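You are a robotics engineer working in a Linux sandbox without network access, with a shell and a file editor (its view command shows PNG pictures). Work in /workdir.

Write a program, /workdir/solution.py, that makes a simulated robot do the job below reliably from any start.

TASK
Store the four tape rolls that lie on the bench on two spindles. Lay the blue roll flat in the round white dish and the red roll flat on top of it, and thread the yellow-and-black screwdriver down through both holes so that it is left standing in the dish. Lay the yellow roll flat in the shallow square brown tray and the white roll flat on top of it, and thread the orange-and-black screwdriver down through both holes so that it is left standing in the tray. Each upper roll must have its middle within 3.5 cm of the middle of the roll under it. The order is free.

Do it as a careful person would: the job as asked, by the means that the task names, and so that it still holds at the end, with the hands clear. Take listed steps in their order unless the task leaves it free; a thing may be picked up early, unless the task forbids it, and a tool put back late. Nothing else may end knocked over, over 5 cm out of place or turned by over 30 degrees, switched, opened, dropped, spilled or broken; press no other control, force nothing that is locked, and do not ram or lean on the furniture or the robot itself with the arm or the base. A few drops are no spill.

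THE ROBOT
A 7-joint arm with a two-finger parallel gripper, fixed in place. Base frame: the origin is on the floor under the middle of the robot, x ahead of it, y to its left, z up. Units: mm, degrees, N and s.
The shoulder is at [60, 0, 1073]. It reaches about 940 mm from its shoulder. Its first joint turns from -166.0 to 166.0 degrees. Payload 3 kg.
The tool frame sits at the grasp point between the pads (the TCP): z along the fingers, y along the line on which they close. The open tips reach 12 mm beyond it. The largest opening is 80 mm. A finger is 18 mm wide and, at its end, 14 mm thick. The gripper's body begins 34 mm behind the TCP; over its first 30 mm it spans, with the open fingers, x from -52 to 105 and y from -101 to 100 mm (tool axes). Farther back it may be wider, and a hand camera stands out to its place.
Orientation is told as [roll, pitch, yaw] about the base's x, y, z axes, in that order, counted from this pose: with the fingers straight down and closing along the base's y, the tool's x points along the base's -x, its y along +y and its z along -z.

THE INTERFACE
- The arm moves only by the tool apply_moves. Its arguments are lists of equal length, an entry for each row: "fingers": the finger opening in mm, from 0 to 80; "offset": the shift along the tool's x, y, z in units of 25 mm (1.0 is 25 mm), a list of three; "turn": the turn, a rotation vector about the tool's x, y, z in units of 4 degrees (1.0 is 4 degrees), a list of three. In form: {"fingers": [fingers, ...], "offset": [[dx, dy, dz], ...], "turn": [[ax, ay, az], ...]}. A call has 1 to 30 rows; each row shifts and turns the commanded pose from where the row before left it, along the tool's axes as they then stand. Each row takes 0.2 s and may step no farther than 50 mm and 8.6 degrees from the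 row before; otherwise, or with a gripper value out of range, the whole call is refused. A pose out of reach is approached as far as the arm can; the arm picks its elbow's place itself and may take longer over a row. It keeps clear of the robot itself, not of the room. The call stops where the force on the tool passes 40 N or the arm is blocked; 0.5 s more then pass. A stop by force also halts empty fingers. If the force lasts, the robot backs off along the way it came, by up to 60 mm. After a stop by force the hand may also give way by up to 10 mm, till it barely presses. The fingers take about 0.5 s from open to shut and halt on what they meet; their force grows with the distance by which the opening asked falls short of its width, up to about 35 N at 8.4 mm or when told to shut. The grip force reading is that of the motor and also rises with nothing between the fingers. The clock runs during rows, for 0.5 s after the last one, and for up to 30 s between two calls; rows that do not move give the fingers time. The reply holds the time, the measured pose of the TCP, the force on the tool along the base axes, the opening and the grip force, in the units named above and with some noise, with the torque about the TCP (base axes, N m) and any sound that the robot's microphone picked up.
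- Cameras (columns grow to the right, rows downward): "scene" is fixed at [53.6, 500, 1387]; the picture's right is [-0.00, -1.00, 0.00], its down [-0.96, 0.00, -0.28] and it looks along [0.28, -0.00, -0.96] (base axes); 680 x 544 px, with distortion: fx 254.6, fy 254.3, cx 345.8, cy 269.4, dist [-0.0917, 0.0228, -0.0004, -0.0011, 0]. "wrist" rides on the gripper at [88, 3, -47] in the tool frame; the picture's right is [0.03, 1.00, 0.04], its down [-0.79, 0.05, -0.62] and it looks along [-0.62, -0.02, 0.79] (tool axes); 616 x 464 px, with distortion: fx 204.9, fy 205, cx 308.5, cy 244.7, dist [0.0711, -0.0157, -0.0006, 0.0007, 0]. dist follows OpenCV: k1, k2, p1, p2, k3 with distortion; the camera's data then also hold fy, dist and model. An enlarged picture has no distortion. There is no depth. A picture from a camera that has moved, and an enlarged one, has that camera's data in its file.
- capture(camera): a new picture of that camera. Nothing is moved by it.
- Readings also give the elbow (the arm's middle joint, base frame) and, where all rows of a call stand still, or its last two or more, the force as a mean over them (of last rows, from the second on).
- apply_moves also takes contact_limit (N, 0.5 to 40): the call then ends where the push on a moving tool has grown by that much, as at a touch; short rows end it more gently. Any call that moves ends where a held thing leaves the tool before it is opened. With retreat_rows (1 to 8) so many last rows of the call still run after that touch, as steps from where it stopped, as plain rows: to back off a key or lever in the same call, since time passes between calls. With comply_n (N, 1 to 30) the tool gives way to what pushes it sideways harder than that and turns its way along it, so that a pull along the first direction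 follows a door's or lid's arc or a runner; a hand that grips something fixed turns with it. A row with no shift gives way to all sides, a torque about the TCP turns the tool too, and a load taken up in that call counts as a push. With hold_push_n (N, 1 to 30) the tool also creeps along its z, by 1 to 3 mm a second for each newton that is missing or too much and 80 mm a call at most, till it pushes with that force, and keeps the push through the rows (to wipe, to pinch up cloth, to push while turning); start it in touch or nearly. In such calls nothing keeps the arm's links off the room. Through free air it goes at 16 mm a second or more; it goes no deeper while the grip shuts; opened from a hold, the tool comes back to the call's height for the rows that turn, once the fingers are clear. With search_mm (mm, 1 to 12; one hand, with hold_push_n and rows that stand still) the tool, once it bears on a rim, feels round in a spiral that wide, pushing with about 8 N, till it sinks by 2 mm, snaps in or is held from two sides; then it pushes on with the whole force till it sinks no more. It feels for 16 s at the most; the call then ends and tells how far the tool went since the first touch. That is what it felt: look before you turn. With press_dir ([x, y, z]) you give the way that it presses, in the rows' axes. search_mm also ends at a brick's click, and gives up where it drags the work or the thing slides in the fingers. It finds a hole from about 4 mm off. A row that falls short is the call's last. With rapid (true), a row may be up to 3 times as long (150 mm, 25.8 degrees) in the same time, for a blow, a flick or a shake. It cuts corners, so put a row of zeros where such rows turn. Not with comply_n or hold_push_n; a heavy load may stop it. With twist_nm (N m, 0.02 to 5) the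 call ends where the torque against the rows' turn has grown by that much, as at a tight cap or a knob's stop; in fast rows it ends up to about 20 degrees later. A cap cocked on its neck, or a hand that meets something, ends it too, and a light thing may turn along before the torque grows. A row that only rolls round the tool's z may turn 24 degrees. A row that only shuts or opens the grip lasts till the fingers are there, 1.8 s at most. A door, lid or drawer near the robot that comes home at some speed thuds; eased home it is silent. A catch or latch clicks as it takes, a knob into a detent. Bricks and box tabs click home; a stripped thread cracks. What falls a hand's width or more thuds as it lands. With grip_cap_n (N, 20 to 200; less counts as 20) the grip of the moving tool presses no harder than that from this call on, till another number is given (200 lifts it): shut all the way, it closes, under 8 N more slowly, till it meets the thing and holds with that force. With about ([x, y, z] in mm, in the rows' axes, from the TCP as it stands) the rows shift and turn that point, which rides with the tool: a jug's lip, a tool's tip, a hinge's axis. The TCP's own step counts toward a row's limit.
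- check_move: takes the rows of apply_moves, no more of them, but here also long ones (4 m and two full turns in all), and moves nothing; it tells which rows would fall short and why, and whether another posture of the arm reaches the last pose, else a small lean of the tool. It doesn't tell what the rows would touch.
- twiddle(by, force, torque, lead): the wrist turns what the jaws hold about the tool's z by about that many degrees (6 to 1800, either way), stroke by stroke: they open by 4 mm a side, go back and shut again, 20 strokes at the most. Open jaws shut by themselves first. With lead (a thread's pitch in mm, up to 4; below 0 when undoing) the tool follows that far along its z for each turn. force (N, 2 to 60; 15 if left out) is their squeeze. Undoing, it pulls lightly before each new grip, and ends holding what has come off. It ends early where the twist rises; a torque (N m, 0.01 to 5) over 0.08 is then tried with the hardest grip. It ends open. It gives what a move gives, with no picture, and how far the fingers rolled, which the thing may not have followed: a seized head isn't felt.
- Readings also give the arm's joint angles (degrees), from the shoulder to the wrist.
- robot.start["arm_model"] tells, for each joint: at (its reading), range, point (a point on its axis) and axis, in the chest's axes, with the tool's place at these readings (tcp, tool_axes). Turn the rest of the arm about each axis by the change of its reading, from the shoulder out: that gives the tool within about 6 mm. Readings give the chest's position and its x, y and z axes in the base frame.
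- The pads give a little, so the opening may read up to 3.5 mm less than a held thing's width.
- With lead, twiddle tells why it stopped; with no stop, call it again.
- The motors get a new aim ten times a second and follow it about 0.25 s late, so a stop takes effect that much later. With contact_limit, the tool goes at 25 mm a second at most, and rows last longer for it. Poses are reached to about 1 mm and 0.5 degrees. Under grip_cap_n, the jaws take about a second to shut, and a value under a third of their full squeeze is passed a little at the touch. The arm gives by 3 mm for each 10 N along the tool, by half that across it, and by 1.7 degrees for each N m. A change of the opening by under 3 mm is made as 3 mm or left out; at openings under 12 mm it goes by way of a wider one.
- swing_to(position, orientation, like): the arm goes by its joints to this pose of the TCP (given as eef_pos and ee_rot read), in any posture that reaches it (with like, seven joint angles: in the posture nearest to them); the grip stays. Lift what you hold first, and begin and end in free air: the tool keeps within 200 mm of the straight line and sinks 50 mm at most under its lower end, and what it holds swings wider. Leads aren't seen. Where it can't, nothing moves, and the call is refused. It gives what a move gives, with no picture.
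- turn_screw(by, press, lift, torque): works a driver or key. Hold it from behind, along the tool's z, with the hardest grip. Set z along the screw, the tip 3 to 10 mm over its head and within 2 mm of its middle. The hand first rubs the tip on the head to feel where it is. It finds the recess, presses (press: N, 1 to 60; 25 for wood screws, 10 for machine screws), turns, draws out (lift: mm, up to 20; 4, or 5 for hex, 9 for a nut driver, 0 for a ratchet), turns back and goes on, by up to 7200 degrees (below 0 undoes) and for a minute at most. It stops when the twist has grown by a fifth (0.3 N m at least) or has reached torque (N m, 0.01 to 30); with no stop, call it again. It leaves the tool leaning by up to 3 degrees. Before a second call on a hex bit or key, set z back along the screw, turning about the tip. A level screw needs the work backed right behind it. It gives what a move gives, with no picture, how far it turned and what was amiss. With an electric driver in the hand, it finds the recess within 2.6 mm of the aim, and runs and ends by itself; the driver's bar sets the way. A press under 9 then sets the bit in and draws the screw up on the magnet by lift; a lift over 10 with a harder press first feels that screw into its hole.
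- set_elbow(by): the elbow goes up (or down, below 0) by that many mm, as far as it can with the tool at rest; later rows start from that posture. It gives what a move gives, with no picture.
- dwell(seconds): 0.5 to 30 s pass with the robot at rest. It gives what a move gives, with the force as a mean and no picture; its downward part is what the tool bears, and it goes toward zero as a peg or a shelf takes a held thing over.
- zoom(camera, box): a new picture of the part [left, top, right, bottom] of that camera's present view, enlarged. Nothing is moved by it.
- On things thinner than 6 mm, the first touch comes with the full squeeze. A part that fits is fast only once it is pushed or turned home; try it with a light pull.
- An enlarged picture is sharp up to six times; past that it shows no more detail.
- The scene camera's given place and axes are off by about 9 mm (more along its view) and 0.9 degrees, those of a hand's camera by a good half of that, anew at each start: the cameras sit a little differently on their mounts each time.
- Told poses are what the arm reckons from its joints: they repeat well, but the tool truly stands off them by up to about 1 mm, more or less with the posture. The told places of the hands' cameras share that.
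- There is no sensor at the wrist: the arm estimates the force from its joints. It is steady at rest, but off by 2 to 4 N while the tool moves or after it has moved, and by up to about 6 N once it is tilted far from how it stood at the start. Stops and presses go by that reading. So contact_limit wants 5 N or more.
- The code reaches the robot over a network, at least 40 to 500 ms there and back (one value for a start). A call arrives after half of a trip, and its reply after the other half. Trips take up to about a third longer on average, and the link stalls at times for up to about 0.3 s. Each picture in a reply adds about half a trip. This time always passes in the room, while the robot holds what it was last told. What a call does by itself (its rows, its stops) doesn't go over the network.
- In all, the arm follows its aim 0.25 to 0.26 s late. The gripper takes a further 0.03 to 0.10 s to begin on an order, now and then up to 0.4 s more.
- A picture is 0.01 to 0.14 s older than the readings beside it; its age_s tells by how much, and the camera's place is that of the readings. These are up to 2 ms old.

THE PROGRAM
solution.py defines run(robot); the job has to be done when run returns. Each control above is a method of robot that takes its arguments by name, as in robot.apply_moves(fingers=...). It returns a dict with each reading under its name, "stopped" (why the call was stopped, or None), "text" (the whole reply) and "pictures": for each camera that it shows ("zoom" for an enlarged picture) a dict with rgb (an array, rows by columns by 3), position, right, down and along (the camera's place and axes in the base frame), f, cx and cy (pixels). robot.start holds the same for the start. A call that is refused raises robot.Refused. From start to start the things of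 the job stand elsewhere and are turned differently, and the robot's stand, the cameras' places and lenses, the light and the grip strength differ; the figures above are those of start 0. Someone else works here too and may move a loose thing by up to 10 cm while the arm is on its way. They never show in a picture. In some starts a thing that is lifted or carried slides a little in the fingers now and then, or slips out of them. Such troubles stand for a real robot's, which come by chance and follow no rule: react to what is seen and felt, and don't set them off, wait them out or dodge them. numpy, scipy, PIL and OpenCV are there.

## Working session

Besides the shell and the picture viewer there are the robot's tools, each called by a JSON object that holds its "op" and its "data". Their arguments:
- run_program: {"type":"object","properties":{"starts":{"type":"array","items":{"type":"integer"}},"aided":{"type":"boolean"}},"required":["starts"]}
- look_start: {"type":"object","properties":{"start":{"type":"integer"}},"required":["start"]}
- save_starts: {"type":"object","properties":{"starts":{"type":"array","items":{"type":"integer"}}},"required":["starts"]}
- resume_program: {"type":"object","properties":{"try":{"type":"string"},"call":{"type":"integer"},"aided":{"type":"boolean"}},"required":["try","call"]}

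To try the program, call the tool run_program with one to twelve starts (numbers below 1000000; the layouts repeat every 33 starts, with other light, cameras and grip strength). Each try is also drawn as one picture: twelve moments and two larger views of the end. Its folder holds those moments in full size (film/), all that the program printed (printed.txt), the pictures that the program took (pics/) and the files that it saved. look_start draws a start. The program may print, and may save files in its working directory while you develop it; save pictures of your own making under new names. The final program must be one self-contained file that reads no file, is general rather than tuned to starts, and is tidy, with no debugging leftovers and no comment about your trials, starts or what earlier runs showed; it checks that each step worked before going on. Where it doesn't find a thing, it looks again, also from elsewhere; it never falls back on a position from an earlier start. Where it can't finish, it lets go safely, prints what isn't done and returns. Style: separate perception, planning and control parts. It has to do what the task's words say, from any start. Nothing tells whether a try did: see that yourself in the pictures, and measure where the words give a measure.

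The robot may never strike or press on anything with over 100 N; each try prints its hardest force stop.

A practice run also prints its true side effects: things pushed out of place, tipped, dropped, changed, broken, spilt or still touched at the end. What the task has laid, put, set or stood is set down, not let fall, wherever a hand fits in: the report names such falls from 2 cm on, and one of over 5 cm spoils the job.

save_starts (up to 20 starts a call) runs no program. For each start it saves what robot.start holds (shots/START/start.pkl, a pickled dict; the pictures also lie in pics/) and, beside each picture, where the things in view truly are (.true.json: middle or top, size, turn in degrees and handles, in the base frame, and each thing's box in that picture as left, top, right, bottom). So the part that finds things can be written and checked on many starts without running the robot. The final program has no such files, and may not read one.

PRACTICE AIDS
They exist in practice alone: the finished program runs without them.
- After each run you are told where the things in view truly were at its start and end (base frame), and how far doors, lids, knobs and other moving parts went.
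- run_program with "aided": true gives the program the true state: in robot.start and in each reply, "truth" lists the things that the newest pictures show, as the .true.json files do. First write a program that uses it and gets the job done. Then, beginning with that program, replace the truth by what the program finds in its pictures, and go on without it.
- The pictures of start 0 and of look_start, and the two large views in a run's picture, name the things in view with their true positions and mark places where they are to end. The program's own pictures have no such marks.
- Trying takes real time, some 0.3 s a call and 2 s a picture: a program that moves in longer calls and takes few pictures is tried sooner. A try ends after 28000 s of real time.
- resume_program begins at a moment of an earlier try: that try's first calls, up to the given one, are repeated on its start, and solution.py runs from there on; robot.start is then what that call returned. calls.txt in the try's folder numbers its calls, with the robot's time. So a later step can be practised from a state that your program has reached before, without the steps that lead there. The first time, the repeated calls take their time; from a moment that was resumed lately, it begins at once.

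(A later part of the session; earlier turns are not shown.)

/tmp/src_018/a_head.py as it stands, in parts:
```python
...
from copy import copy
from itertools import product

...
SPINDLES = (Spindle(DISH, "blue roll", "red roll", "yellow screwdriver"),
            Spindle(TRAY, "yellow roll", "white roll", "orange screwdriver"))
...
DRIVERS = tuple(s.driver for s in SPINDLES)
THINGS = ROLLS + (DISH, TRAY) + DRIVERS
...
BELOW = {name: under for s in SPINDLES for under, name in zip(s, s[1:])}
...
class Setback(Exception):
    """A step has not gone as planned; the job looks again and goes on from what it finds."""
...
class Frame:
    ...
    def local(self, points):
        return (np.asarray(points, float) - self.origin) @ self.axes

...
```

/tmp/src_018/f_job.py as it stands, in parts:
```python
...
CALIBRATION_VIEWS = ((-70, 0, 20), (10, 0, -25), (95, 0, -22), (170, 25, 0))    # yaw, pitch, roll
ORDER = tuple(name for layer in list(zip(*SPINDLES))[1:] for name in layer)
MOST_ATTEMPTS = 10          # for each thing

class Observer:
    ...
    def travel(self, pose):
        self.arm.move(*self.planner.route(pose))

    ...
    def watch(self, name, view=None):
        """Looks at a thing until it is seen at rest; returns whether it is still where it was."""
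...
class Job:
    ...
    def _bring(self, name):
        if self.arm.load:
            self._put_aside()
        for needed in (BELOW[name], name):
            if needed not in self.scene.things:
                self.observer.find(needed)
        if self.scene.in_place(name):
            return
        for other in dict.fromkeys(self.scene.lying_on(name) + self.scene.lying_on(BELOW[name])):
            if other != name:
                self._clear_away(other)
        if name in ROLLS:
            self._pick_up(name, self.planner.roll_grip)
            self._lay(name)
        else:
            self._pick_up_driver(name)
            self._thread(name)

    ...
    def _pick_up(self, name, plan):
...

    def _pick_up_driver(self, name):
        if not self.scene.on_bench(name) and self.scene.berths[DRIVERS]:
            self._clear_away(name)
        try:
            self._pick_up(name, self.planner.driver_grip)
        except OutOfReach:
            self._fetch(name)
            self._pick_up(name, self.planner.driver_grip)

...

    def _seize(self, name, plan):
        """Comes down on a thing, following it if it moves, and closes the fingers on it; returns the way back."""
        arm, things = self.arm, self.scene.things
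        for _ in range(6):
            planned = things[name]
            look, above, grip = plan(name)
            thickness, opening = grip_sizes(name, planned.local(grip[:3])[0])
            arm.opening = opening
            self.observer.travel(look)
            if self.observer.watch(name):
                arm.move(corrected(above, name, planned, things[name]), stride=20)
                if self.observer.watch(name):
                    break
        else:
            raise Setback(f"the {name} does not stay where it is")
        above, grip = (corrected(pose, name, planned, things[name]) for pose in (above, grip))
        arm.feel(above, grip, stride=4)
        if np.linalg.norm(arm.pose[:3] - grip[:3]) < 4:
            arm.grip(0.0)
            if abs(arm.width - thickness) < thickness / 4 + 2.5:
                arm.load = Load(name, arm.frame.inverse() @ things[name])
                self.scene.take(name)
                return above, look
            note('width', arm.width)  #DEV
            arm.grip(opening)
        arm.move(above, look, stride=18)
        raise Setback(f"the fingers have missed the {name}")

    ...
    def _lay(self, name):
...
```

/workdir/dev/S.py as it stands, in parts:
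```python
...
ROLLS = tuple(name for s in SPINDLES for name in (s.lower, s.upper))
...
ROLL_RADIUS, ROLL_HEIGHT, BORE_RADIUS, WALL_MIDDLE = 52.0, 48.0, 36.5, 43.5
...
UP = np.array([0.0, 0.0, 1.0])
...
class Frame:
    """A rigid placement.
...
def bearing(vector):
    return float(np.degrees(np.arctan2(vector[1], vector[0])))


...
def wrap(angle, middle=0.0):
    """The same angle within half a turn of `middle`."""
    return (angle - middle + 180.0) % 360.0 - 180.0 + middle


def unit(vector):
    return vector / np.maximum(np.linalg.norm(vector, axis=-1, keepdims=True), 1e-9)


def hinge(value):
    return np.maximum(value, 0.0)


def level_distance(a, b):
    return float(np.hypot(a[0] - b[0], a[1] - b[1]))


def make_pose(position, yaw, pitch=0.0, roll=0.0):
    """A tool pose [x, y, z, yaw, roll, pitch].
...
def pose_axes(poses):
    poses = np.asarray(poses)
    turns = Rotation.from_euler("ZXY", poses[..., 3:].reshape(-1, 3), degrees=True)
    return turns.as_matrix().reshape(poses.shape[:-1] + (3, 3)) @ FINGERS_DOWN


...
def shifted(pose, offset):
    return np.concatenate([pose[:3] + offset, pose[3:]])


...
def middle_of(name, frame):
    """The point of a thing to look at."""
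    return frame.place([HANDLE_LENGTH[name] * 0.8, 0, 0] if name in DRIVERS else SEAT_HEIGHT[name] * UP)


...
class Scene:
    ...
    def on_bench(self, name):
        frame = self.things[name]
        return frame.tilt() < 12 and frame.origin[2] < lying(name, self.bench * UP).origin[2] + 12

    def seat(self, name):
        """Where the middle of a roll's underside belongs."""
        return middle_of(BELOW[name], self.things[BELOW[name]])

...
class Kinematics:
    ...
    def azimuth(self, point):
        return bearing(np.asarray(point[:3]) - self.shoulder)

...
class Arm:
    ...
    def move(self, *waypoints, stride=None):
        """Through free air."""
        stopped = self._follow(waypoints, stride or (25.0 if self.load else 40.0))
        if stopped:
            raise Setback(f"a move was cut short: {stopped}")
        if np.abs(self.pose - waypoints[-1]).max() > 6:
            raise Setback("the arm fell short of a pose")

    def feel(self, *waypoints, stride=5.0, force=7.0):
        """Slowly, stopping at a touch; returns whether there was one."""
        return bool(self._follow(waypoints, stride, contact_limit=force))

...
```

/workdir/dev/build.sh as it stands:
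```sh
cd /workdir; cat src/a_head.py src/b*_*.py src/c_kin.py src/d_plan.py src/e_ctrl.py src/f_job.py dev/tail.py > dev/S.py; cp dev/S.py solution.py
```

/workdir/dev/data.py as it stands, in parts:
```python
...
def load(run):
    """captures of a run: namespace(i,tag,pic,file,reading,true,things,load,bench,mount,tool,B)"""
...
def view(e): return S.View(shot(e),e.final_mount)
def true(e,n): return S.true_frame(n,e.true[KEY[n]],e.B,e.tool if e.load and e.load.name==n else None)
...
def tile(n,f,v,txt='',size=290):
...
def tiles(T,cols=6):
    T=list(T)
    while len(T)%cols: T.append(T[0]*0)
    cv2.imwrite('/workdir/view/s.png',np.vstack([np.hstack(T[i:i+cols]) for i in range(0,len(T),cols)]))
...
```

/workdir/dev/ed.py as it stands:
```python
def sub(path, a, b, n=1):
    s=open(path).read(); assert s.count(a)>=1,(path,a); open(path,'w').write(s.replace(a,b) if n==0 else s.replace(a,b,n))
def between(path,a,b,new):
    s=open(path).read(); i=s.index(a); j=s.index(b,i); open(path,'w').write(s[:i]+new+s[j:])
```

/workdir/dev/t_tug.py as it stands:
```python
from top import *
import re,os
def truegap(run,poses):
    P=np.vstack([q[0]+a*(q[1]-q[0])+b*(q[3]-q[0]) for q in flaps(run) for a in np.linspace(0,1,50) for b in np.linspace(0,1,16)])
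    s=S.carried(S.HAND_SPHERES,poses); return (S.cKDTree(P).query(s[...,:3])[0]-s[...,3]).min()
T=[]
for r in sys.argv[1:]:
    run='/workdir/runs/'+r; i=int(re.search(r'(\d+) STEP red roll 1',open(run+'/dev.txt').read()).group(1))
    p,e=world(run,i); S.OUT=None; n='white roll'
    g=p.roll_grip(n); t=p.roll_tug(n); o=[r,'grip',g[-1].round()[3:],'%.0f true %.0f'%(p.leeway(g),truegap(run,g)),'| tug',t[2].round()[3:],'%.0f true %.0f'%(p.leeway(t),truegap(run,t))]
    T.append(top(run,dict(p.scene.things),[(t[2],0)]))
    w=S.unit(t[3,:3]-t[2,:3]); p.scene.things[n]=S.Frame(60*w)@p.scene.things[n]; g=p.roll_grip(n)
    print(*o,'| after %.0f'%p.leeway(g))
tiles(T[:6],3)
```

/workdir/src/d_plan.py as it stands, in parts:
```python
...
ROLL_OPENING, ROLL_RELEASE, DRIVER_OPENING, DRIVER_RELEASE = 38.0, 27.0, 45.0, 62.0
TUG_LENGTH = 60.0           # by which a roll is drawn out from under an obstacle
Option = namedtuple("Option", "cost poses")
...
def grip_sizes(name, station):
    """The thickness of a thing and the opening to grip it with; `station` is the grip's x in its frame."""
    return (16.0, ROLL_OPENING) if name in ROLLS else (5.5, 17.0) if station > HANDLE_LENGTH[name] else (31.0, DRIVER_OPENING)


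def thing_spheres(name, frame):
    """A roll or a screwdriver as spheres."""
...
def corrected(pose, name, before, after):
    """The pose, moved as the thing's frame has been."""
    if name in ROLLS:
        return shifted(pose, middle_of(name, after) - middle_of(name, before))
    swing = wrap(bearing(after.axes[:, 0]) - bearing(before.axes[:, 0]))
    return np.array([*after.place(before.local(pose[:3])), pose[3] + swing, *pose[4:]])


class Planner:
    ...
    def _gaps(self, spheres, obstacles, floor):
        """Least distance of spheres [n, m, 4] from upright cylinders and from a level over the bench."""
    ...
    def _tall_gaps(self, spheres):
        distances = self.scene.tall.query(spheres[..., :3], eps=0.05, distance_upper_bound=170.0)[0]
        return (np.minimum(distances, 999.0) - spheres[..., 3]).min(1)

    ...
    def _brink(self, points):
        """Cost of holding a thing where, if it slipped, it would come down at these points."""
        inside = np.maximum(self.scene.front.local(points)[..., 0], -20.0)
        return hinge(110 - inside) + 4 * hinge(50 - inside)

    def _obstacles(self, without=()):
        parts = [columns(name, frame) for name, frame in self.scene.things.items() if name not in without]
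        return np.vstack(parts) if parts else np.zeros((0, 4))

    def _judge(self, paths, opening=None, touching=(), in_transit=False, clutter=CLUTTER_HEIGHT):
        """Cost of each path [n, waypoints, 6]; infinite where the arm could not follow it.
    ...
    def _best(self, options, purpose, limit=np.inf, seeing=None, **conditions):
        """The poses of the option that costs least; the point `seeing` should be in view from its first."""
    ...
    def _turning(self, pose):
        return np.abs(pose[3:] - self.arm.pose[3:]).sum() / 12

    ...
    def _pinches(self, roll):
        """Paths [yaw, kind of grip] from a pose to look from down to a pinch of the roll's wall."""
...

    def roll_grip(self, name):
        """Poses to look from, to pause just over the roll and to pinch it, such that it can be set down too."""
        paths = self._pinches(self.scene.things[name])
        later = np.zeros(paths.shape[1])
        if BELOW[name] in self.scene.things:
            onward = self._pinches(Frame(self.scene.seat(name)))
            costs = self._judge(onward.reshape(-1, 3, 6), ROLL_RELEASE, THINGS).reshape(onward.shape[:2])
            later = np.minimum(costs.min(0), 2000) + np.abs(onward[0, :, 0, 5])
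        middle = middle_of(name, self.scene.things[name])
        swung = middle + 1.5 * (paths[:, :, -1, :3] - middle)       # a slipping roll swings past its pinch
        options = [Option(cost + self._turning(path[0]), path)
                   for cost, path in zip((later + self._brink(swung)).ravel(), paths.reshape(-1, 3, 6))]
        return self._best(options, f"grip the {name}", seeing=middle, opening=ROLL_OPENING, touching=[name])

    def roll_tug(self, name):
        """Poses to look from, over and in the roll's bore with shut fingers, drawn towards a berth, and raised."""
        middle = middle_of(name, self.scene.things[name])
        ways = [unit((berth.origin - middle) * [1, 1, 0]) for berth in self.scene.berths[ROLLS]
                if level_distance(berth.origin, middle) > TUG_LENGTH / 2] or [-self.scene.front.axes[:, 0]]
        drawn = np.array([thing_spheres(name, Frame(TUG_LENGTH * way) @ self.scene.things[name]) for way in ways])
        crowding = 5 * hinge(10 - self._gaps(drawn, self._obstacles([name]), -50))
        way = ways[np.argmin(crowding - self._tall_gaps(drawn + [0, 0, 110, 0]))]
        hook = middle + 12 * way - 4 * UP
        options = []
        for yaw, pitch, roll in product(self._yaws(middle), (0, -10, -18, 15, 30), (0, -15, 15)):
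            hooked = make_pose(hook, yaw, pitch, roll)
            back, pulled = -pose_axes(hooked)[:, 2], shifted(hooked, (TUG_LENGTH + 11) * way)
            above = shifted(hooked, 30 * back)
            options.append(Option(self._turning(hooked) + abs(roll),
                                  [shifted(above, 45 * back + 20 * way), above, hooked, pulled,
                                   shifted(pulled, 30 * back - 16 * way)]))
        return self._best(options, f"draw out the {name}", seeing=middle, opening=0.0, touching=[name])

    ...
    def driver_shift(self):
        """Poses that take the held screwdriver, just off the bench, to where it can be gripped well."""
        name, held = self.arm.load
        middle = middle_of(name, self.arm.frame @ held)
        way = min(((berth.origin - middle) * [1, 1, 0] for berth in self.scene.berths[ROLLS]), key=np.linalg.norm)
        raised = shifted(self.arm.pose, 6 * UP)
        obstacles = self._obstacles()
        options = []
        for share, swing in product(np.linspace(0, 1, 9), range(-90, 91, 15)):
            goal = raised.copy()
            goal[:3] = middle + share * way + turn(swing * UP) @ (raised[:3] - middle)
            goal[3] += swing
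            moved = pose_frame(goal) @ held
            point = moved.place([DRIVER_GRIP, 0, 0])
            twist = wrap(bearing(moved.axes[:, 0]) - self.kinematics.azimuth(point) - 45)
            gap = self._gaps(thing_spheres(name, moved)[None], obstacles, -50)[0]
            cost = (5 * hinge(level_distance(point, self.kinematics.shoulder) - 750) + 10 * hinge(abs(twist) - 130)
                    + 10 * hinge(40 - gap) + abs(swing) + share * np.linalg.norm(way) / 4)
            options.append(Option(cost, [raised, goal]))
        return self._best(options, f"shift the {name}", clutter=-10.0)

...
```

```bash
cd /workdir && cat > /tmp/e.py <<'E'
from ed import *
P='src/d_plan.py'
between(P,'''        hook = middle + 12 * way - 4 * UP''','''    def flat_pose''','''        options = []
        for aside, pitch, roll in product(range(-20, 21, 10), (-10, -18, -25, -31), range(-16, 17, 8)):
            pose = make_pose(middle, wrap(bearing(-way) + aside, self.kinematics.azimuth(middle) + 45), pitch, roll)
            back = -pose_axes(pose)[:, 2]
            hooked = shifted(pose, 14 * unit(back * [1, 1, 0]) - 2 * UP)
            above, pulled = shifted(hooked, 30 * back), shifted(pose, (TUG_LENGTH + 21) * way - 2 * UP)
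            options.append(Option(abs(aside) + abs(roll) + abs(pitch),
                                  [shifted(above, 45 * back), above, hooked, pulled, shifted(pulled, 30 * back - 12 * way)]))
        return self._best(options, f"draw out the {name}", seeing=middle, opening=0.0, touching=[name], clutter=-10.0)

''')
E
dev/py /tmp/e.py; sh dev/build.sh; dev/py dev/t_tug.py 015_start7 016_start19 018_start25 018_start27 016_start18 015_start5 015_start8 018_start30 018_start26 018_start32 018_start22
```

```text
015_start7 grip [-75.   0.  24.] -1 true 15 | tug [ 78. -16. -25.] 11 true 20 | after 36
016_start19 grip [ 90.   0. -14.] -17 true -8 | tug [ 69.   0. -31.] 15 true 24 | after 34
018_start25 grip [-60.   0.  24.] -2 true 10 | tug [ 73.  -8. -18.] 3 true 7 | after 35
018_start27 grip [-60.   0.  24.] -19 true -13 | tug [ 99.   0. -31.] 8 true 19 | after 18
016_start18 grip [90.  0. -8.] 2 true 11 | tug [ 63.   8. -10.] 14 true 22 | after 45
015_start5 grip [135.   0.  24.] 15 true 28 | tug [ -9.   8. -31.] 42 true 46 | after 55
015_start8 grip [210.   0.  24.] 13 true 16 | tug [ 68.   8. -31.] 54 true 66 | after 36
018_start30 grip [180.   0.  24.] 15 true 11 | tug [ 60.   0. -18.] 9 true 12 | after 31
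018_start26 grip [105.   0.  -8.] 11 true 17 | tug [ 90.  -8. -10.] 21 true 27 | after 54
018_start32 grip [-60.   0.  24.] 14 true 22 | tug [ 93.   0. -10.] 11 true 20 | after 45
018_start22 grip [180.   0.  24.] 13 true 17 | tug [ 34.   8. -25.] 46 true 54 | after 43
```

View /workdir/view/s.png

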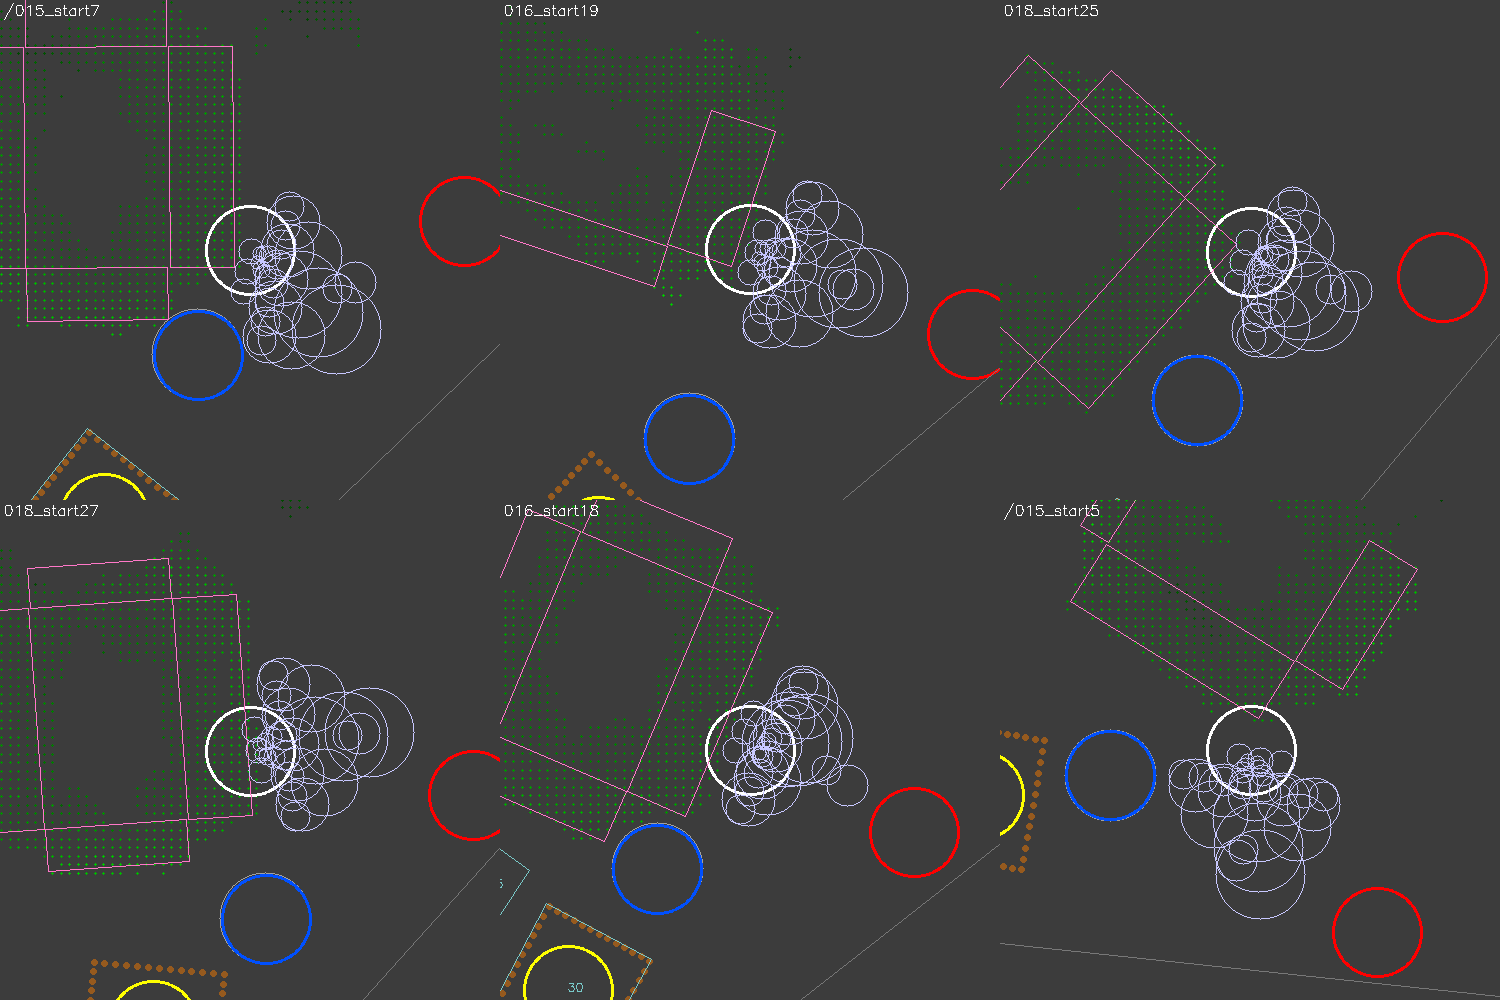

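```bash
cd /workdir && cat > /tmp/e.py <<'E'
from ed import *
P='src/d_plan.py'
between(P,'''    def roll_tug(self, name):''','''    def flat_pose''','''    def _ways_to_room(self, point):
        """Level offsets from a point to the places that rolls have left, or else towards the bench's front."""
        others = [middle_of(*thing) for thing in self.scene.things.items()]
        return ([(berth.origin - point) * [1, 1, 0] for berth in self.scene.berths[ROLLS]
                 if all(level_distance(berth.origin, other) > ROLL_RADIUS for other in others)]
                or [-TUG_LENGTH * self.scene.front.axes[:, 0]])

    def roll_tug(self, name):
        """Poses to look from, over and in the roll's bore with shut fingers, drawn into the open, and raised."""
        middle = middle_of(name, self.scene.things[name])
        options = []
        for way in map(unit, self._ways_to_room(middle)):
            drawn = thing_spheres(name, Frame(TUG_LENGTH * way) @ self.scene.things[name])[None]
            crowding = (20 * hinge(10 - self._gaps(drawn, self._obstacles([name]), -50)[0])
                        + 3 * hinge(80 - self._tall_gaps(drawn + [0, 0, 110, 0])[0]))
            for aside, pitch, roll in product(range(-30, 31, 10), (-10, -18, -25, -31), range(-20, 21, 10)):
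                yaw = wrap(bearing(-way) + aside, self.kinematics.azimuth(middle) + 45)
                pose = make_pose(middle - 2 * UP, yaw, pitch, roll)
                back = -pose_axes(pose)[:, 2]
                hooked, pulled = shifted(pose, 14 * unit(back * [1, 1, 0])), shifted(pose, (TUG_LENGTH + 21) * way)
                options.append(Option(crowding + abs(aside) + abs(roll) + abs(pitch),
                                      [shifted(hooked, 75 * back), shifted(hooked, 30 * back), hooked,
                                       pulled, shifted(pulled, 30 * back - 12 * way)]))
        return self._best(options, f"draw out the {name}", seeing=middle, opening=0.0, touching=[name], clutter=-10.0)

''')
sub(P,'''min(((berth.origin - middle) * [1, 1, 0] for berth in self.scene.berths[ROLLS]), key=np.linalg.norm)''','''min(self._ways_to_room(middle), key=np.linalg.norm)''')
E
dev/py /tmp/e.py; sh dev/build.sh; dev/py dev/t_tug.py 015_start7 016_start19 018_start25 018_start27 016_start18 015_start5 015_start8 018_start30 018_start26 018_start32 018_start22
```

```text
015_start7 grip [-75.   0.  24.] -1 true 15 | tug [ 59.  10. -31.] 17 true 27 | after 28
016_start19 grip [ 90.   0. -14.] -17 true -8 | tug [ 54.   0. -31.] 14 true 17 | after 24
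018_start25 grip [-60.   0.  24.] -2 true 10 | tug [ 62.   0. -31.] 18 true 27 | after 30
018_start27 grip [-60.   0.  24.] -19 true -13 | tug [ 78.  10. -31.] 6 true 17 | after 14
016_start18 grip [90.  0. -8.] 2 true 11 | tug [ 40.   0. -31.] 27 true 40 | after 26
015_start5 grip [135.   0.  24.] 15 true 28 | tug [ 11.   0. -31.] 39 true 45 | after 55
015_start8 grip [210.   0.  24.] 13 true 16 | tug [ 52.  10. -25.] 42 true 48 | after 23
018_start30 grip [180.   0.  24.] 15 true 11 | tug [ 23.  10. -25.] 31 true 38 | after 42
018_start26 grip [105.   0.  -8.] 11 true 17 | tug [ 49.   0. -31.] 46 true 51 | after 32
018_start32 grip [-60.   0.  24.] 14 true 22 | tug [ 61.   0. -31.] 38 true 45 | after 46
018_start22 grip [180.   0.  24.] 13 true 17 | tug [ 34.  10. -25.] 46 true 55 | after 42
```

```bash
cd /workdir && cat > /tmp/e.py <<'E'
from ed import *
P='src/d_plan.py'; J='src/f_job.py'
between(P,'''    def roll_grip(self, name):''','''    def _ways_to_room''','''    def roll_grip(self, name, limit=np.inf):
        """Poses to look from, to pause just over the roll and to pinch it, such that it can be set down too."""
        paths = self._pinches(self.scene.things[name])
        later = np.zeros(paths.shape[1])
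        if BELOW[name] in self.scene.things:
            onward = self._pinches(Frame(self.scene.seat(name)))
            costs = self._judge(onward.reshape(-1, 3, 6), ROLL_RELEASE, THINGS).reshape(onward.shape[:2])
            later = np.minimum(costs.min(0), 2000) + np.abs(onward[0, :, 0, 5])
        middle = middle_of(name, self.scene.things[name])
        swung = middle + 1.5 * (paths[:, :, -1, :3] - middle)       # a slipping roll swings past its pinch
        options = [Option(cost + self._turning(path[0]), path)
                   for cost, path in zip((later - later.min() + self._brink(swung)).ravel(), paths.reshape(-1, 3, 6))]
        return self._best(options, f"grip the {name}", limit, seeing=middle, opening=ROLL_OPENING, touching=[name])

''')
sub(P,'''        return self._best(options, f"draw out the {name}", seeing=middle, opening=0.0, touching=[name], clutter=-10.0)''',
'''        return self._best(options, f"draw out the {name}", 1200, middle, opening=0.0, touching=[name], clutter=-10.0)''')
sub(J,'''ORDER = tuple(name for layer in list(zip(*SPINDLES))[1:] for name in layer)
''','''ORDER = ("blue roll", "yellow roll", "white roll", "red roll", *DRIVERS)   # the taller stack is finished last
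''')
sub(J,'''            self._pick_up(name, self.planner.roll_grip)
            self._lay(name)''','''            self._pick_up_roll(name)
            self._lay(name)''')
sub(J,'''    def _pick_up_driver(self, name):''','''    def _pick_up_roll(self, name):
        """If there is no good grip on the roll where it lies, it is first drawn into the open."""
        for limit in (350, 450) if self.scene.on_bench(name) else ():
            with suppress(OutOfReach):
                self._pick_up(name, partial(self.planner.roll_grip, limit=limit))
                return
            with suppress(OutOfReach):
                self._tug(name)
        self._pick_up(name, self.planner.roll_grip)

    def _pick_up_driver(self, name):''')
between(J,'''    def _seize(self, name, plan):''','''        arm.feel(above, grip, stride=4)''','''    def _approach(self, name, plan, shut=False):
        """Goes to just over a thing, following it if it moves; returns the plan's poses for where it lies then."""
        things = self.scene.things
        for _ in range(6):
            planned, poses = things[name], plan(name)
            self.arm.opening = 0.0 if shut else grip_sizes(name, planned.local(poses[-1, :3])[0])[1]
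            self.observer.travel(poses[0])
            if self.observer.watch(name):
                self.arm.move(corrected(poses[1], name, planned, things[name]), stride=20)
                if self.observer.watch(name):
                    return [corrected(pose, name, planned, things[name]) for pose in poses]
        raise Setback(f"the {name} does not stay where it is")

    def _tug(self, name):
        _, above, hooked, pulled, raised = self._approach(name, self.planner.roll_tug, shut=True)
        if self.arm.feel(above, hooked, stride=4):
            raise Setback(f"the fingers have missed the hole of the {name}")
        self.arm.feel(pulled, force=10)
        self.arm.move(self.arm.pose + raised - pulled, stride=10)
        self.observer.watch(name)

    def _seize(self, name, plan):
        """Comes down on a thing and closes the fingers on it; returns the way back."""
        arm, things = self.arm, self.scene.things
        look, above, grip = self._approach(name, plan)
        thickness, opening = grip_sizes(name, things[name].local(grip[:3])[0])
''')
sub('src/a_head.py','''from itertools import product''','''from functools import partial
from itertools import product''')
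E
dev/py /tmp/e.py; sh dev/build.sh
```

```text
(no output)
```

{"op": "run_program", "data": {"starts": [27,19,25,7], "aided": true}}

```text
start 27: the program ran to its end; ended at 993 s after 369 calls; force stops 0; side effects: order carton front was changed; picture: runs/019_start27/film.png
truly, at the start (base frame, mm): parcel tape roll middle [620.0, 259.0, 835.0], turned -130.0 degrees; trinket dish middle [562.0, 395.0, 823.0], turned 130.0 degrees; parcel tape roll middle [708.0, 151.0, 835.0], turned 49.0 degrees; flat screwdriver middle [191.0, 685.0, 826.0], turned -133.0 degrees; trinket dish top [562.0, 395.0, 819.0], turned 130.0 degrees; parcel tape roll middle [279.0, 586.0, 835.0], turned -150.0 degrees; brown tray top [436.0, 526.0, 814.0], turned -95.0 degrees; parcel tape roll middle [760.0, 413.0, 835.0], turned 99.0 degrees; cross screwdriver middle [65.0, 790.0, 826.0], turned 142.0 degrees
truly, at the end (base frame, mm): parcel tape roll middle [562.0, 394.0, 859.0], turned 166.0 degrees; trinket dish middle [563.0, 395.0, 823.0], turned 130.0 degrees; parcel tape roll middle [563.0, 395.0, 907.0], turned 91.0 degrees; flat screwdriver middle [581.0, 397.0, 925.0], turned -169.0 degrees; parcel tape roll middle [437.0, 527.0, 839.0], turned -135.0 degrees; brown tray top [436.0, 526.0, 814.0], turned -95.0 degrees; parcel tape roll middle [760.0, 413.0, 835.0], turned 99.0 degrees; cross screwdriver middle [65.0, 790.0, 826.0], turned 142.0 degrees; order carton left flap middle [648.0, 576.0, 966.0], turned to 126.2 degrees (shut 0.0, open 170.0)
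truly, parts that move: order carton front flap turns from 0 (shut) to 170 (open) degrees: 155.1 at the start, 155.1 to 166.2 on the way, 166.2 at the end; order carton left flap turns from 0 (shut) to 170 (open) degrees: 126.2 at the start, 126.2 to 126.2 on the way, 126.2 at the end; postal scale tare button slides from 0 (shut) to 3 (open) mm: -0 at the start, -0 to -0 on the way, -0 at the end; barcode scanner power switch turns from -10 (shut) to 10 (open) degrees: -10 at the start, -10 to -10 on the way, -10 at the end; order carton back flap turns from 0 (shut) to 170 (open) degrees: 161.5 at the start, 161.5 to 161.5 on the way, 161.5 at the end; order carton right flap turns from 0 (shut) to 170 (open) degrees: 125.4 at the start, 125.4 to 125.4 on the way, 125.4 at the end
Setback: there is no clear way to grip the white roll.
Setback: there is no clear way to grip the white roll.
Setback: there is no clear way to grip the white roll.
Setback: there is no clear way to grip the white roll.
Setback: there is no clear way to grip the white roll.
Setback: there is no clear way to grip the white roll.
Setback: the white roll does not stay where it is.
Setback: the white roll does not stay where it is.
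Setback: the white roll does not stay where it is.
Setback: the white roll does not stay where it is.
Not in place: white roll, orange screwdriver.

start 19: the program ran to its end; ended at 1147 s after 506 calls; force stops 0; side effects: none; picture: runs/019_start19/film.png
truly, at the start (base frame, mm): parcel tape roll middle [664.0, 207.0, 841.0], turned 8.0 degrees; trinket dish middle [596.0, 384.0, 829.0], turned 6.0 degrees; parcel tape roll middle [720.0, 52.0, 841.0], turned -23.0 degrees; flat screwdriver middle [299.0, 694.0, 832.0], turned -136.0 degrees; trinket dish top [596.0, 384.0, 825.0], turned 6.0 degrees; parcel tape roll middle [375.0, 601.0, 841.0], turned 121.0 degrees; brown tray top [475.0, 490.0, 820.0], turned -134.0 degrees; parcel tape roll middle [819.0, 313.0, 841.0], turned 149.0 degrees; cross screwdriver middle [235.0, 858.0, 832.0], turned 133.0 degrees
truly, at the end (base frame, mm): parcel tape roll middle [596.0, 384.0, 865.0], turned 152.0 degrees; trinket dish middle [596.0, 384.0, 829.0], turned 6.0 degrees; parcel tape roll middle [597.0, 385.0, 913.0], turned 110.0 degrees; flat screwdriver middle [615.0, 378.0, 931.0], turned 159.0 degrees; parcel tape roll middle [475.0, 491.0, 845.0], turned 65.0 degrees; brown tray top [475.0, 490.0, 820.0], turned -134.0 degrees; parcel tape roll middle [819.0, 313.0, 841.0], turned 149.0 degrees; cross screwdriver middle [235.0, 858.0, 832.0], turned 133.0 degrees; tray middle [475.0, 490.0, 832.0], turned -134.0 degrees
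truly, parts that move: order carton front flap turns from 0 (shut) to 170 (open) degrees: 126.4 at the start, 126.4 to 126.4 on the way, 126.4 at the end; order carton right flap turns from 0 (shut) to 170 (open) degrees: 162.5 at the start, 162.5 to 162.5 on the way, 162.5 at the end; barcode scanner power switch turns from -10 (shut) to 10 (open) degrees: -10 at the start, -10 to -10 on the way, -10 at the end; postal scale tare button slides from 0 (shut) to 3 (open) mm: -0 at the start, -0 to -0 on the way, -0 at the end; postal scale power switch turns from -10 (shut) to 10 (open) degrees: -10 at the start, -10 to -10 on the way, -10 at the end
Setback: the white roll does not stay where it is.
Setback: the white roll does not stay where it is.
Setback: the white roll does not stay where it is.
Setback: the white roll does not stay where it is.
Setback: the white roll does not stay where it is.
Setback: the white roll does not stay where it is.
Setback: the white roll does not stay where it is.
Setback: the white roll does not stay where it is.
Setback: the fingers have missed the hole of the white roll.
Setback: the white roll does not stay where it is.
Not in place: white roll, orange screwdriver.

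start 25: the program ran to its end; ended at 303 s after 166 calls; force stops 0; side effects: none; picture: runs/019_start25/film.png
truly, at the start (base frame, mm): parcel tape roll middle [551.0, 277.0, 851.0], turned -48.0 degrees; trinket dish middle [549.0, 495.0, 839.0], turned 73.0 degrees; parcel tape roll middle [696.0, 208.0, 851.0], turned 22.0 degrees; flat screwdriver middle [141.0, 695.0, 843.0], turned -145.0 degrees; trinket dish top [549.0, 495.0, 835.0], turned 73.0 degrees; parcel tape roll middle [182.0, 596.0, 851.0], turned -41.0 degrees; brown tray top [336.0, 549.0, 831.0], turned 64.0 degrees; parcel tape roll middle [726.0, 433.0, 851.0], turned -30.0 degrees; cross screwdriver middle [63.0, 804.0, 843.0], turned 99.0 degrees; tray middle [336.0, 549.0, 842.0], turned 64.0 degrees
truly, at the end (base frame, mm): parcel tape roll middle [549.0, 496.0, 875.0], turned -133.0 degrees; trinket dish middle [549.0, 495.0, 839.0], turned 73.0 degrees; parcel tape roll middle [550.0, 495.0, 923.0], turned -33.0 degrees; flat screwdriver middle [569.0, 496.0, 942.0], turned -178.0 degrees; parcel tape roll middle [336.0, 550.0, 855.0], turned -29.0 degrees; brown tray top [336.0, 549.0, 831.0], turned 64.0 degrees; parcel tape roll middle [336.0, 550.0, 903.0], turned -35.0 degrees; cross screwdriver middle [362.0, 531.0, 932.0], turned 148.0 degrees; order carton front flap middle [663.0, 566.0, 962.0], turned to 167.9 degrees (shut 0.0, open 170.0); tray middle [336.0, 549.0, 842.0], turned 64.0 degrees
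truly, parts that move: order carton front flap turns from 0 (shut) to 170 (open) degrees: 167.9 at the start, 167.9 to 167.9 on the way, 167.9 at the end; order carton right flap turns from 0 (shut) to 170 (open) degrees: 129.8 at the start, 129.8 to 129.8 on the way, 129.8 at the end; order carton left flap turns from 0 (shut) to 170 (open) degrees: 155.7 at the start, 155.7 to 155.7 on the way, 155.7 at the end; postal scale tare button slides from 0 (shut) to 3 (open) mm: -0 at the start, -0 to -0 on the way, -0 at the end; postal scale power switch turns from -10 (shut) to 10 (open) degrees: -10 at the start, -10 to -10 on the way, -10 at the end; barcode scanner power switch turns from -10 (shut) to 10 (open) degrees: -10 at the start, -10 to -10 on the way, -10 at the end; order carton back flap turns from 0 (shut) to 170 (open) degrees: 163.3 at the start, 163.3 to 163.3 on the way, 163.3 at the end
Both spindles are complete.

start 7: the program ran to its end; ended at 968 s after 481 calls; force stops 0; side effects: none; picture: runs/019_start7/film.png
truly, at the start (base frame, mm): parcel tape roll middle [636.0, 263.0, 848.0], turned -147.0 degrees; trinket dish middle [671.0, 455.0, 836.0], turned 164.0 degrees; parcel tape roll middle [828.0, 143.0, 848.0], turned 117.0 degrees; flat screwdriver middle [255.0, 728.0, 840.0], turned -155.0 degrees; trinket dish top [671.0, 455.0, 832.0], turned 164.0 degrees; parcel tape roll middle [315.0, 627.0, 848.0], turned -129.0 degrees; brown tray top [479.0, 564.0, 828.0], turned -128.0 degrees; parcel tape roll middle [794.0, 393.0, 848.0], turned 63.0 degrees; cross screwdriver middle [140.0, 887.0, 840.0], turned 141.0 degrees; tray middle [479.0, 564.0, 839.0], turned -128.0 degrees
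truly, at the end (base frame, mm): parcel tape roll middle [670.0, 455.0, 872.0], turned 43.0 degrees; trinket dish middle [671.0, 455.0, 836.0], turned 163.0 degrees; parcel tape roll middle [671.0, 454.0, 920.0], turned 176.0 degrees; flat screwdriver middle [671.0, 432.0, 938.0], turned 109.0 degrees; parcel tape roll middle [478.0, 565.0, 852.0], turned -147.0 degrees; brown tray top [479.0, 564.0, 828.0], turned -128.0 degrees; parcel tape roll middle [479.0, 565.0, 900.0], turned 73.0 degrees; cross screwdriver middle [510.0, 556.0, 929.0], turned 166.0 degrees
truly, parts that move: order carton left flap turns from 0 (shut) to 170 (open) degrees: 138.5 at the start, 138.5 to 138.5 on the way, 138.5 at the end; order carton front flap turns from 0 (shut) to 170 (open) degrees: 156.2 at the start, 156.2 to 156.2 on the way, 156.2 at the end; order carton back flap turns from 0 (shut) to 170 (open) degrees: 136.9 at the start, 136.9 to 136.9 on the way, 136.9 at the end; postal scale tare button slides from 0 (shut) to 3 (open) mm: -0 at the start, -0 to -0 on the way, -0 at the end; postal scale power switch turns from -10 (shut) to 10 (open) degrees: -10 at the start, -10 to -10 on the way, -10 at the end; barcode scanner power switch turns from -10 (shut) to 10 (open) degrees: -10 at the start, -10 to -10 on the way, -10 at the end
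Setback: the white roll does not stay where it is.
Setback: the white roll does not stay where it is.
Setback: the white roll does not stay where it is.
Setback: the white roll does not stay where it is.
Setback: the white roll does not stay where it is.
Setback: the white roll does not stay where it is.
Setback: the white roll does not stay where it is.
Both spindles are complete.
```

```bash
cd /workdir && for s in 27 19 7 25; do echo == $s; sed -n '/STEP white roll 1$/,+17p' runs/019_start$s/dev.txt | grep -v "plan travel" | cut -c1-130; done
```

```text
== 27
78 STEP white roll 1
78  plan grip the white roll cost 1399 ok 4/230 [717. 401. 845. -75.   0.  24.] cpu 34
78  plan draw out the white roll cost 663 ok 30/280 [714. 345. 883.  78.  10. -31.] cpu 34
80  again white roll 0.74 1.0 2.8 best 0.74 1.00
80  seen white roll 0.74 1.00 [760. 410. 811.] err [-0.3 -3.2  0.4] tilt 0.0/0
82  again white roll 0.0 0.84 9.4 best None
82  seen white roll NONE
82  plan get a view cost 239 ok 21/36 [ 654.  400. 1059.    5.    0.  -15.] cpu 35
84  seen white roll 0.97 1.00 [759. 413. 811.] err [-0.9  0.3  0.4] tilt 0.0/0
84  plan draw out the white roll cost 678 ok 30/280 [714. 346. 883.  78.  10. -31.] cpu 36
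86  again white roll 0.79 1.0 3.3 best 0.78 1.00
86  seen white roll 0.78 1.00 [759. 410. 811.] err [-0.8 -2.9  0.4] tilt 0.0/0
88  again white roll 0.01 0.94 15.4 best None
88  seen white roll NONE
88  plan get a view cost 237 ok 21/36 [ 654.  400. 1059.    5.    0.  -15.] cpu 37
== 19
75 STEP white roll 1
75  plan grip the white roll cost 1106 ok 11/230 [777. 301. 852. -75.   0.  24.] cpu 33
75  plan draw out the white roll cost 505 ok 119/280 [753. 261. 889.  54.   0. -31.] cpu 33
78  again white roll 0.93 1.0 1.5 best 0.93 1.00
78  seen white roll 0.93 1.00 [818. 311. 818.] err [-0.8 -1.6  0.7] tilt 0.0/0
80  again white roll 0.36 0.74 0.4 best None
80  seen white roll NONE
80  plan get a view cost 161 ok 19/36 [ 713.  316. 1065.   -3.    0.  -15.] cpu 35
82  seen white roll 0.96 1.00 [819. 313. 818.] err [0.4 0.3 0.7] tilt 0.0/0
82  plan draw out the white roll cost 510 ok 119/280 [753. 262. 889.  54.   0. -31.] cpu 35
84  again white roll 0.94 1.0 2.4 best 0.94 1.00
84  seen white roll 0.94 1.00 [818. 311. 818.] err [-0.9 -1.8  0.7] tilt 0.0/0
86  again white roll 0.32 0.75 1.2 best None
86  seen white roll NONE
86  plan get a view cost 160 ok 19/36 [ 713.  316. 1065.   -3.    0.  -15.] cpu 36
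== 7
75 STEP white roll 1
75  plan grip the white roll cost 657 ok 22/230 [756. 371. 859. -60.   0.  24.] cpu 35
75  plan draw out the white roll cost 464 ok 72/280 [735. 334. 897.  70.   0. -31.] cpu 35
77  again white roll 0.84 1.0 4.0 best 0.84 1.00
77  seen white roll 0.84 1.00 [793. 388. 825.] err [-1.  -4.5  0.9] tilt 0.0/0
79  again white roll 0.01 0.74 1.0 best None
79  seen white roll NONE
79  plan get a view cost 44 ok 16/36 [ 687.  383. 1073.    3.    0.  -15.] cpu 36
81  seen white roll 0.91 1.00 [793. 392. 825.] err [-0.9 -0.6  0.9] tilt 0.0/0
81  plan draw out the white roll cost 464 ok 73/280 [735. 334. 897.  70.   0. -31.] cpu 37
83  again white roll 0.86 1.0 3.0 best 0.86 1.00
83  seen white roll 0.86 1.00 [794. 389. 825.] err [-0.4 -3.5  0.9] tilt 0.0/0
85  again white roll 0.02 0.74 0.7 best None
85  seen white roll NONE
85  plan get a view cost 49 ok 16/36 [ 688.  384. 1073.    3.    0.  -15.] cpu 38
== 25
78 STEP white roll 1
78  plan grip the white roll cost 599 ok 36/230 [686. 410. 863. -60.   0.  24.] cpu 34
78  plan draw out the white roll cost 448 ok 114/280 [666. 372. 900.  62.   0. -31.] cpu 34
80  again white roll 0.93 1.0 2.3 best 0.93 1.00
80  seen white roll 0.93 1.00 [724. 429. 829.] err [-1.8 -3.6  1.6] tilt 0.0/0
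82  again white roll 0.36 0.71 0.4 best 0.70 0.71
82  seen white roll 0.70 0.71 [725. 431. 828.] err [-0.8 -1.6  0.6] tilt 0.1/0
86  again white roll 0.05 0.42 8.5 best 0.80 0.71
86  seen white roll 0.80 0.71 [677. 393. 828.] err [-0.3 -1.5  0.7] tilt 0.2/0
87  again white roll 0.83 0.72 0.4 best 0.83 0.71
87  seen white roll 0.83 0.71 [677. 393. 828.] err [-0.4 -1.5  0.6] tilt 0.2/0
87  plan grip the white roll cost 137 ok 138/230 [635. 404. 862.  75.   0.  -8.] cpu 36
89  again white roll 0.91 1.0 0.9 best 0.93 1.00
89  seen white roll 0.93 1.00 [676. 393. 829.] err [-0.7 -1.5  1.6] tilt 0.0/0
91  again white roll 0.85 0.69 0.7 best 0.85 0.69
91  seen white roll 0.85 0.69 [676. 392. 829.] err [-0.8 -2.1  1.6] tilt 0.0/0
```

```bash
cd /workdir && cat > /tmp/a.py <<'E'
from data import *
T=[]
for s,ii in ((27,(80,82)),(19,(78,80)),(7,(77,79)),(25,(82,86))):
    for e in load('/workdir/runs/019_start%d'%s):
        if e.i in ii: T.append(tile('white roll',true(e,'white roll'),view(e),'%d %d'%(s,e.i),380))
tiles(T,4)
E
dev/py /tmp/a.py
```

```text
(no output)
```

View /workdir/view/s.png

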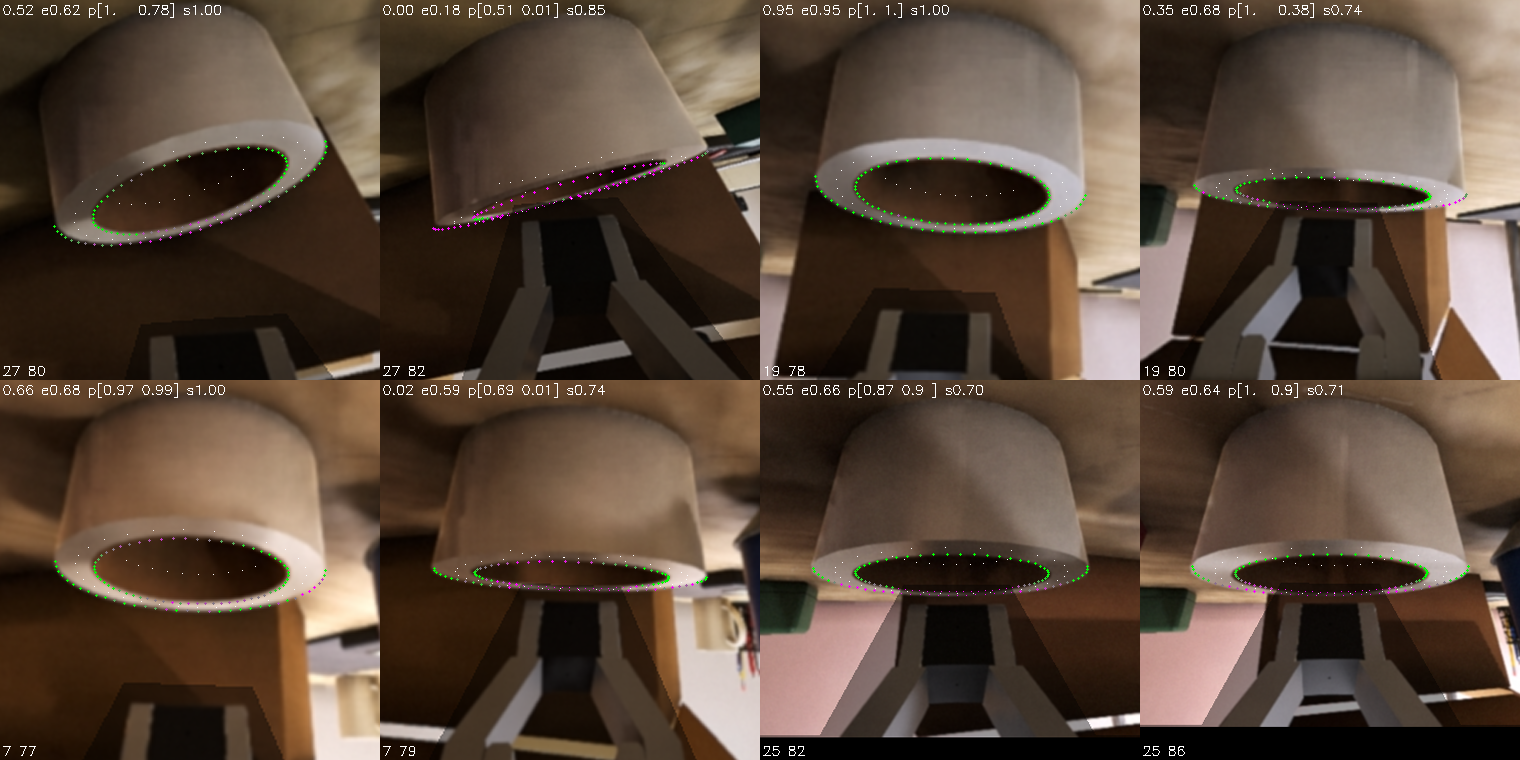

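```bash
cd /workdir && grep -n -B8 "missed the hole" runs/019_start19/dev.txt | cut -c1-150 | tail -7; grep -n "SETBACK" runs/019_start27/dev.txt | head -2; sed -n '/STEP white roll 1$/,/STEP white roll 3$/p' runs/019_start27/dev.txt | tail -14 | cut -c1-150; cat > /tmp/e.py <<'E'
from ed import *
P='src/d_plan.py'; J='src/f_job.py'
sub(P,'''[shifted(hooked, 75 * back), shifted(hooked, 30 * back), hooked,
                                       pulled, shifted(pulled, 30 * back - 12 * way)]''','''[shifted(hooked, 170 * back), shifted(hooked, 125 * back), hooked,
                                       pulled, shifted(pulled, 50 * back - 15 * way)]''')
sub(P,'14 * unit(back','12 * unit(back')
sub(J,'''        self.observer.watch(name)

    def _seize''','''        self.scene.things[name] = Frame(pulled[:3] - hooked[:3]) @ self.scene.things[name]

    def _seize''')
E
dev/py /tmp/e.py; sh dev/build.sh
```

```text
580-414  plan travel cost 59 ok 74/81 [ 586.  257. 1066.   -3.   -0.  -15.] cpu 141
581-416  again white roll 0.97 1.0 1.1 best 0.97 1.00
582-416  seen white roll 0.97 1.00 [819. 312. 818.] err [-0.5 -0.7  0.7] tilt 0.0/0
583-418  again white roll 0.47 0.74 1.1 best 0.46 0.74
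584-418  seen white roll 0.46 0.74 [818. 312. 818.] err [-1.1 -1.4  0.7] tilt 0.0/0
585-419 stopped _pick_up_roll/_tug/feel/_call stopped in row 9: the force on the tool changed by as much as was asked; the commanded pos
586:419 SETBACK the fingers have missed the hole of the white roll [811. 298. 865.  44.  10. -31.]
101:96 SETBACK there is no clear way to grip the white roll [ 603.   40. 1046.    4.   -0.   -0.]
115:100 SETBACK there is no clear way to grip the white roll [ 604.   40. 1043.    4.    0.    0.]
97  plan straighten the arm cost 0 ok 15/15 [ 604.   40. 1043.    4.    0.    0.] cpu 40
99 untwist [-136.5   -1.7  140.4  121.2    1.3   57.6   -0.8] [ 604.   40. 1043.    4.    0.    0.]
100 untwisted [-160.6   -1.4  164.7  121.2    0.4   57.6   -0.1] [ 604.   40. 1043.    4.    0.    0.]
100  plan grip the white roll cost inf ok 0/230 [717. 414. 845. -90.   0.   0.] cpu 41
100  plan draw out the white roll cost inf ok 0/280 [706. 370. 885.  18. -20. -10.] cpu 41
100  plan straighten the arm cost 60 ok 3/15 [ 604.   39. 1043.    4.    0.    0.] cpu 41
100  plan travel cost inf ok 0/81 [ 604.   40. 1043.    4.    0.    0.] cpu 41
100  plan grip the white roll cost inf ok 0/230 [717. 414. 845. -90.   0.   0.] cpu 42
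100  plan draw out the white roll cost inf ok 0/280 [706. 370. 885.  18. -20. -10.] cpu 42
100  plan straighten the arm cost 60 ok 3/15 [ 604.   39. 1043.    4.    0.    0.] cpu 42
100  plan travel cost inf ok 0/81 [ 604.   40. 1043.    4.    0.    0.] cpu 42
100  plan grip the white roll cost inf ok 0/230 [717. 414. 845. -90.   0.   0.] cpu 43
100 SETBACK there is no clear way to grip the white roll [ 604.   40. 1043.    4.    0.    0.]
101 STEP white roll 3
```

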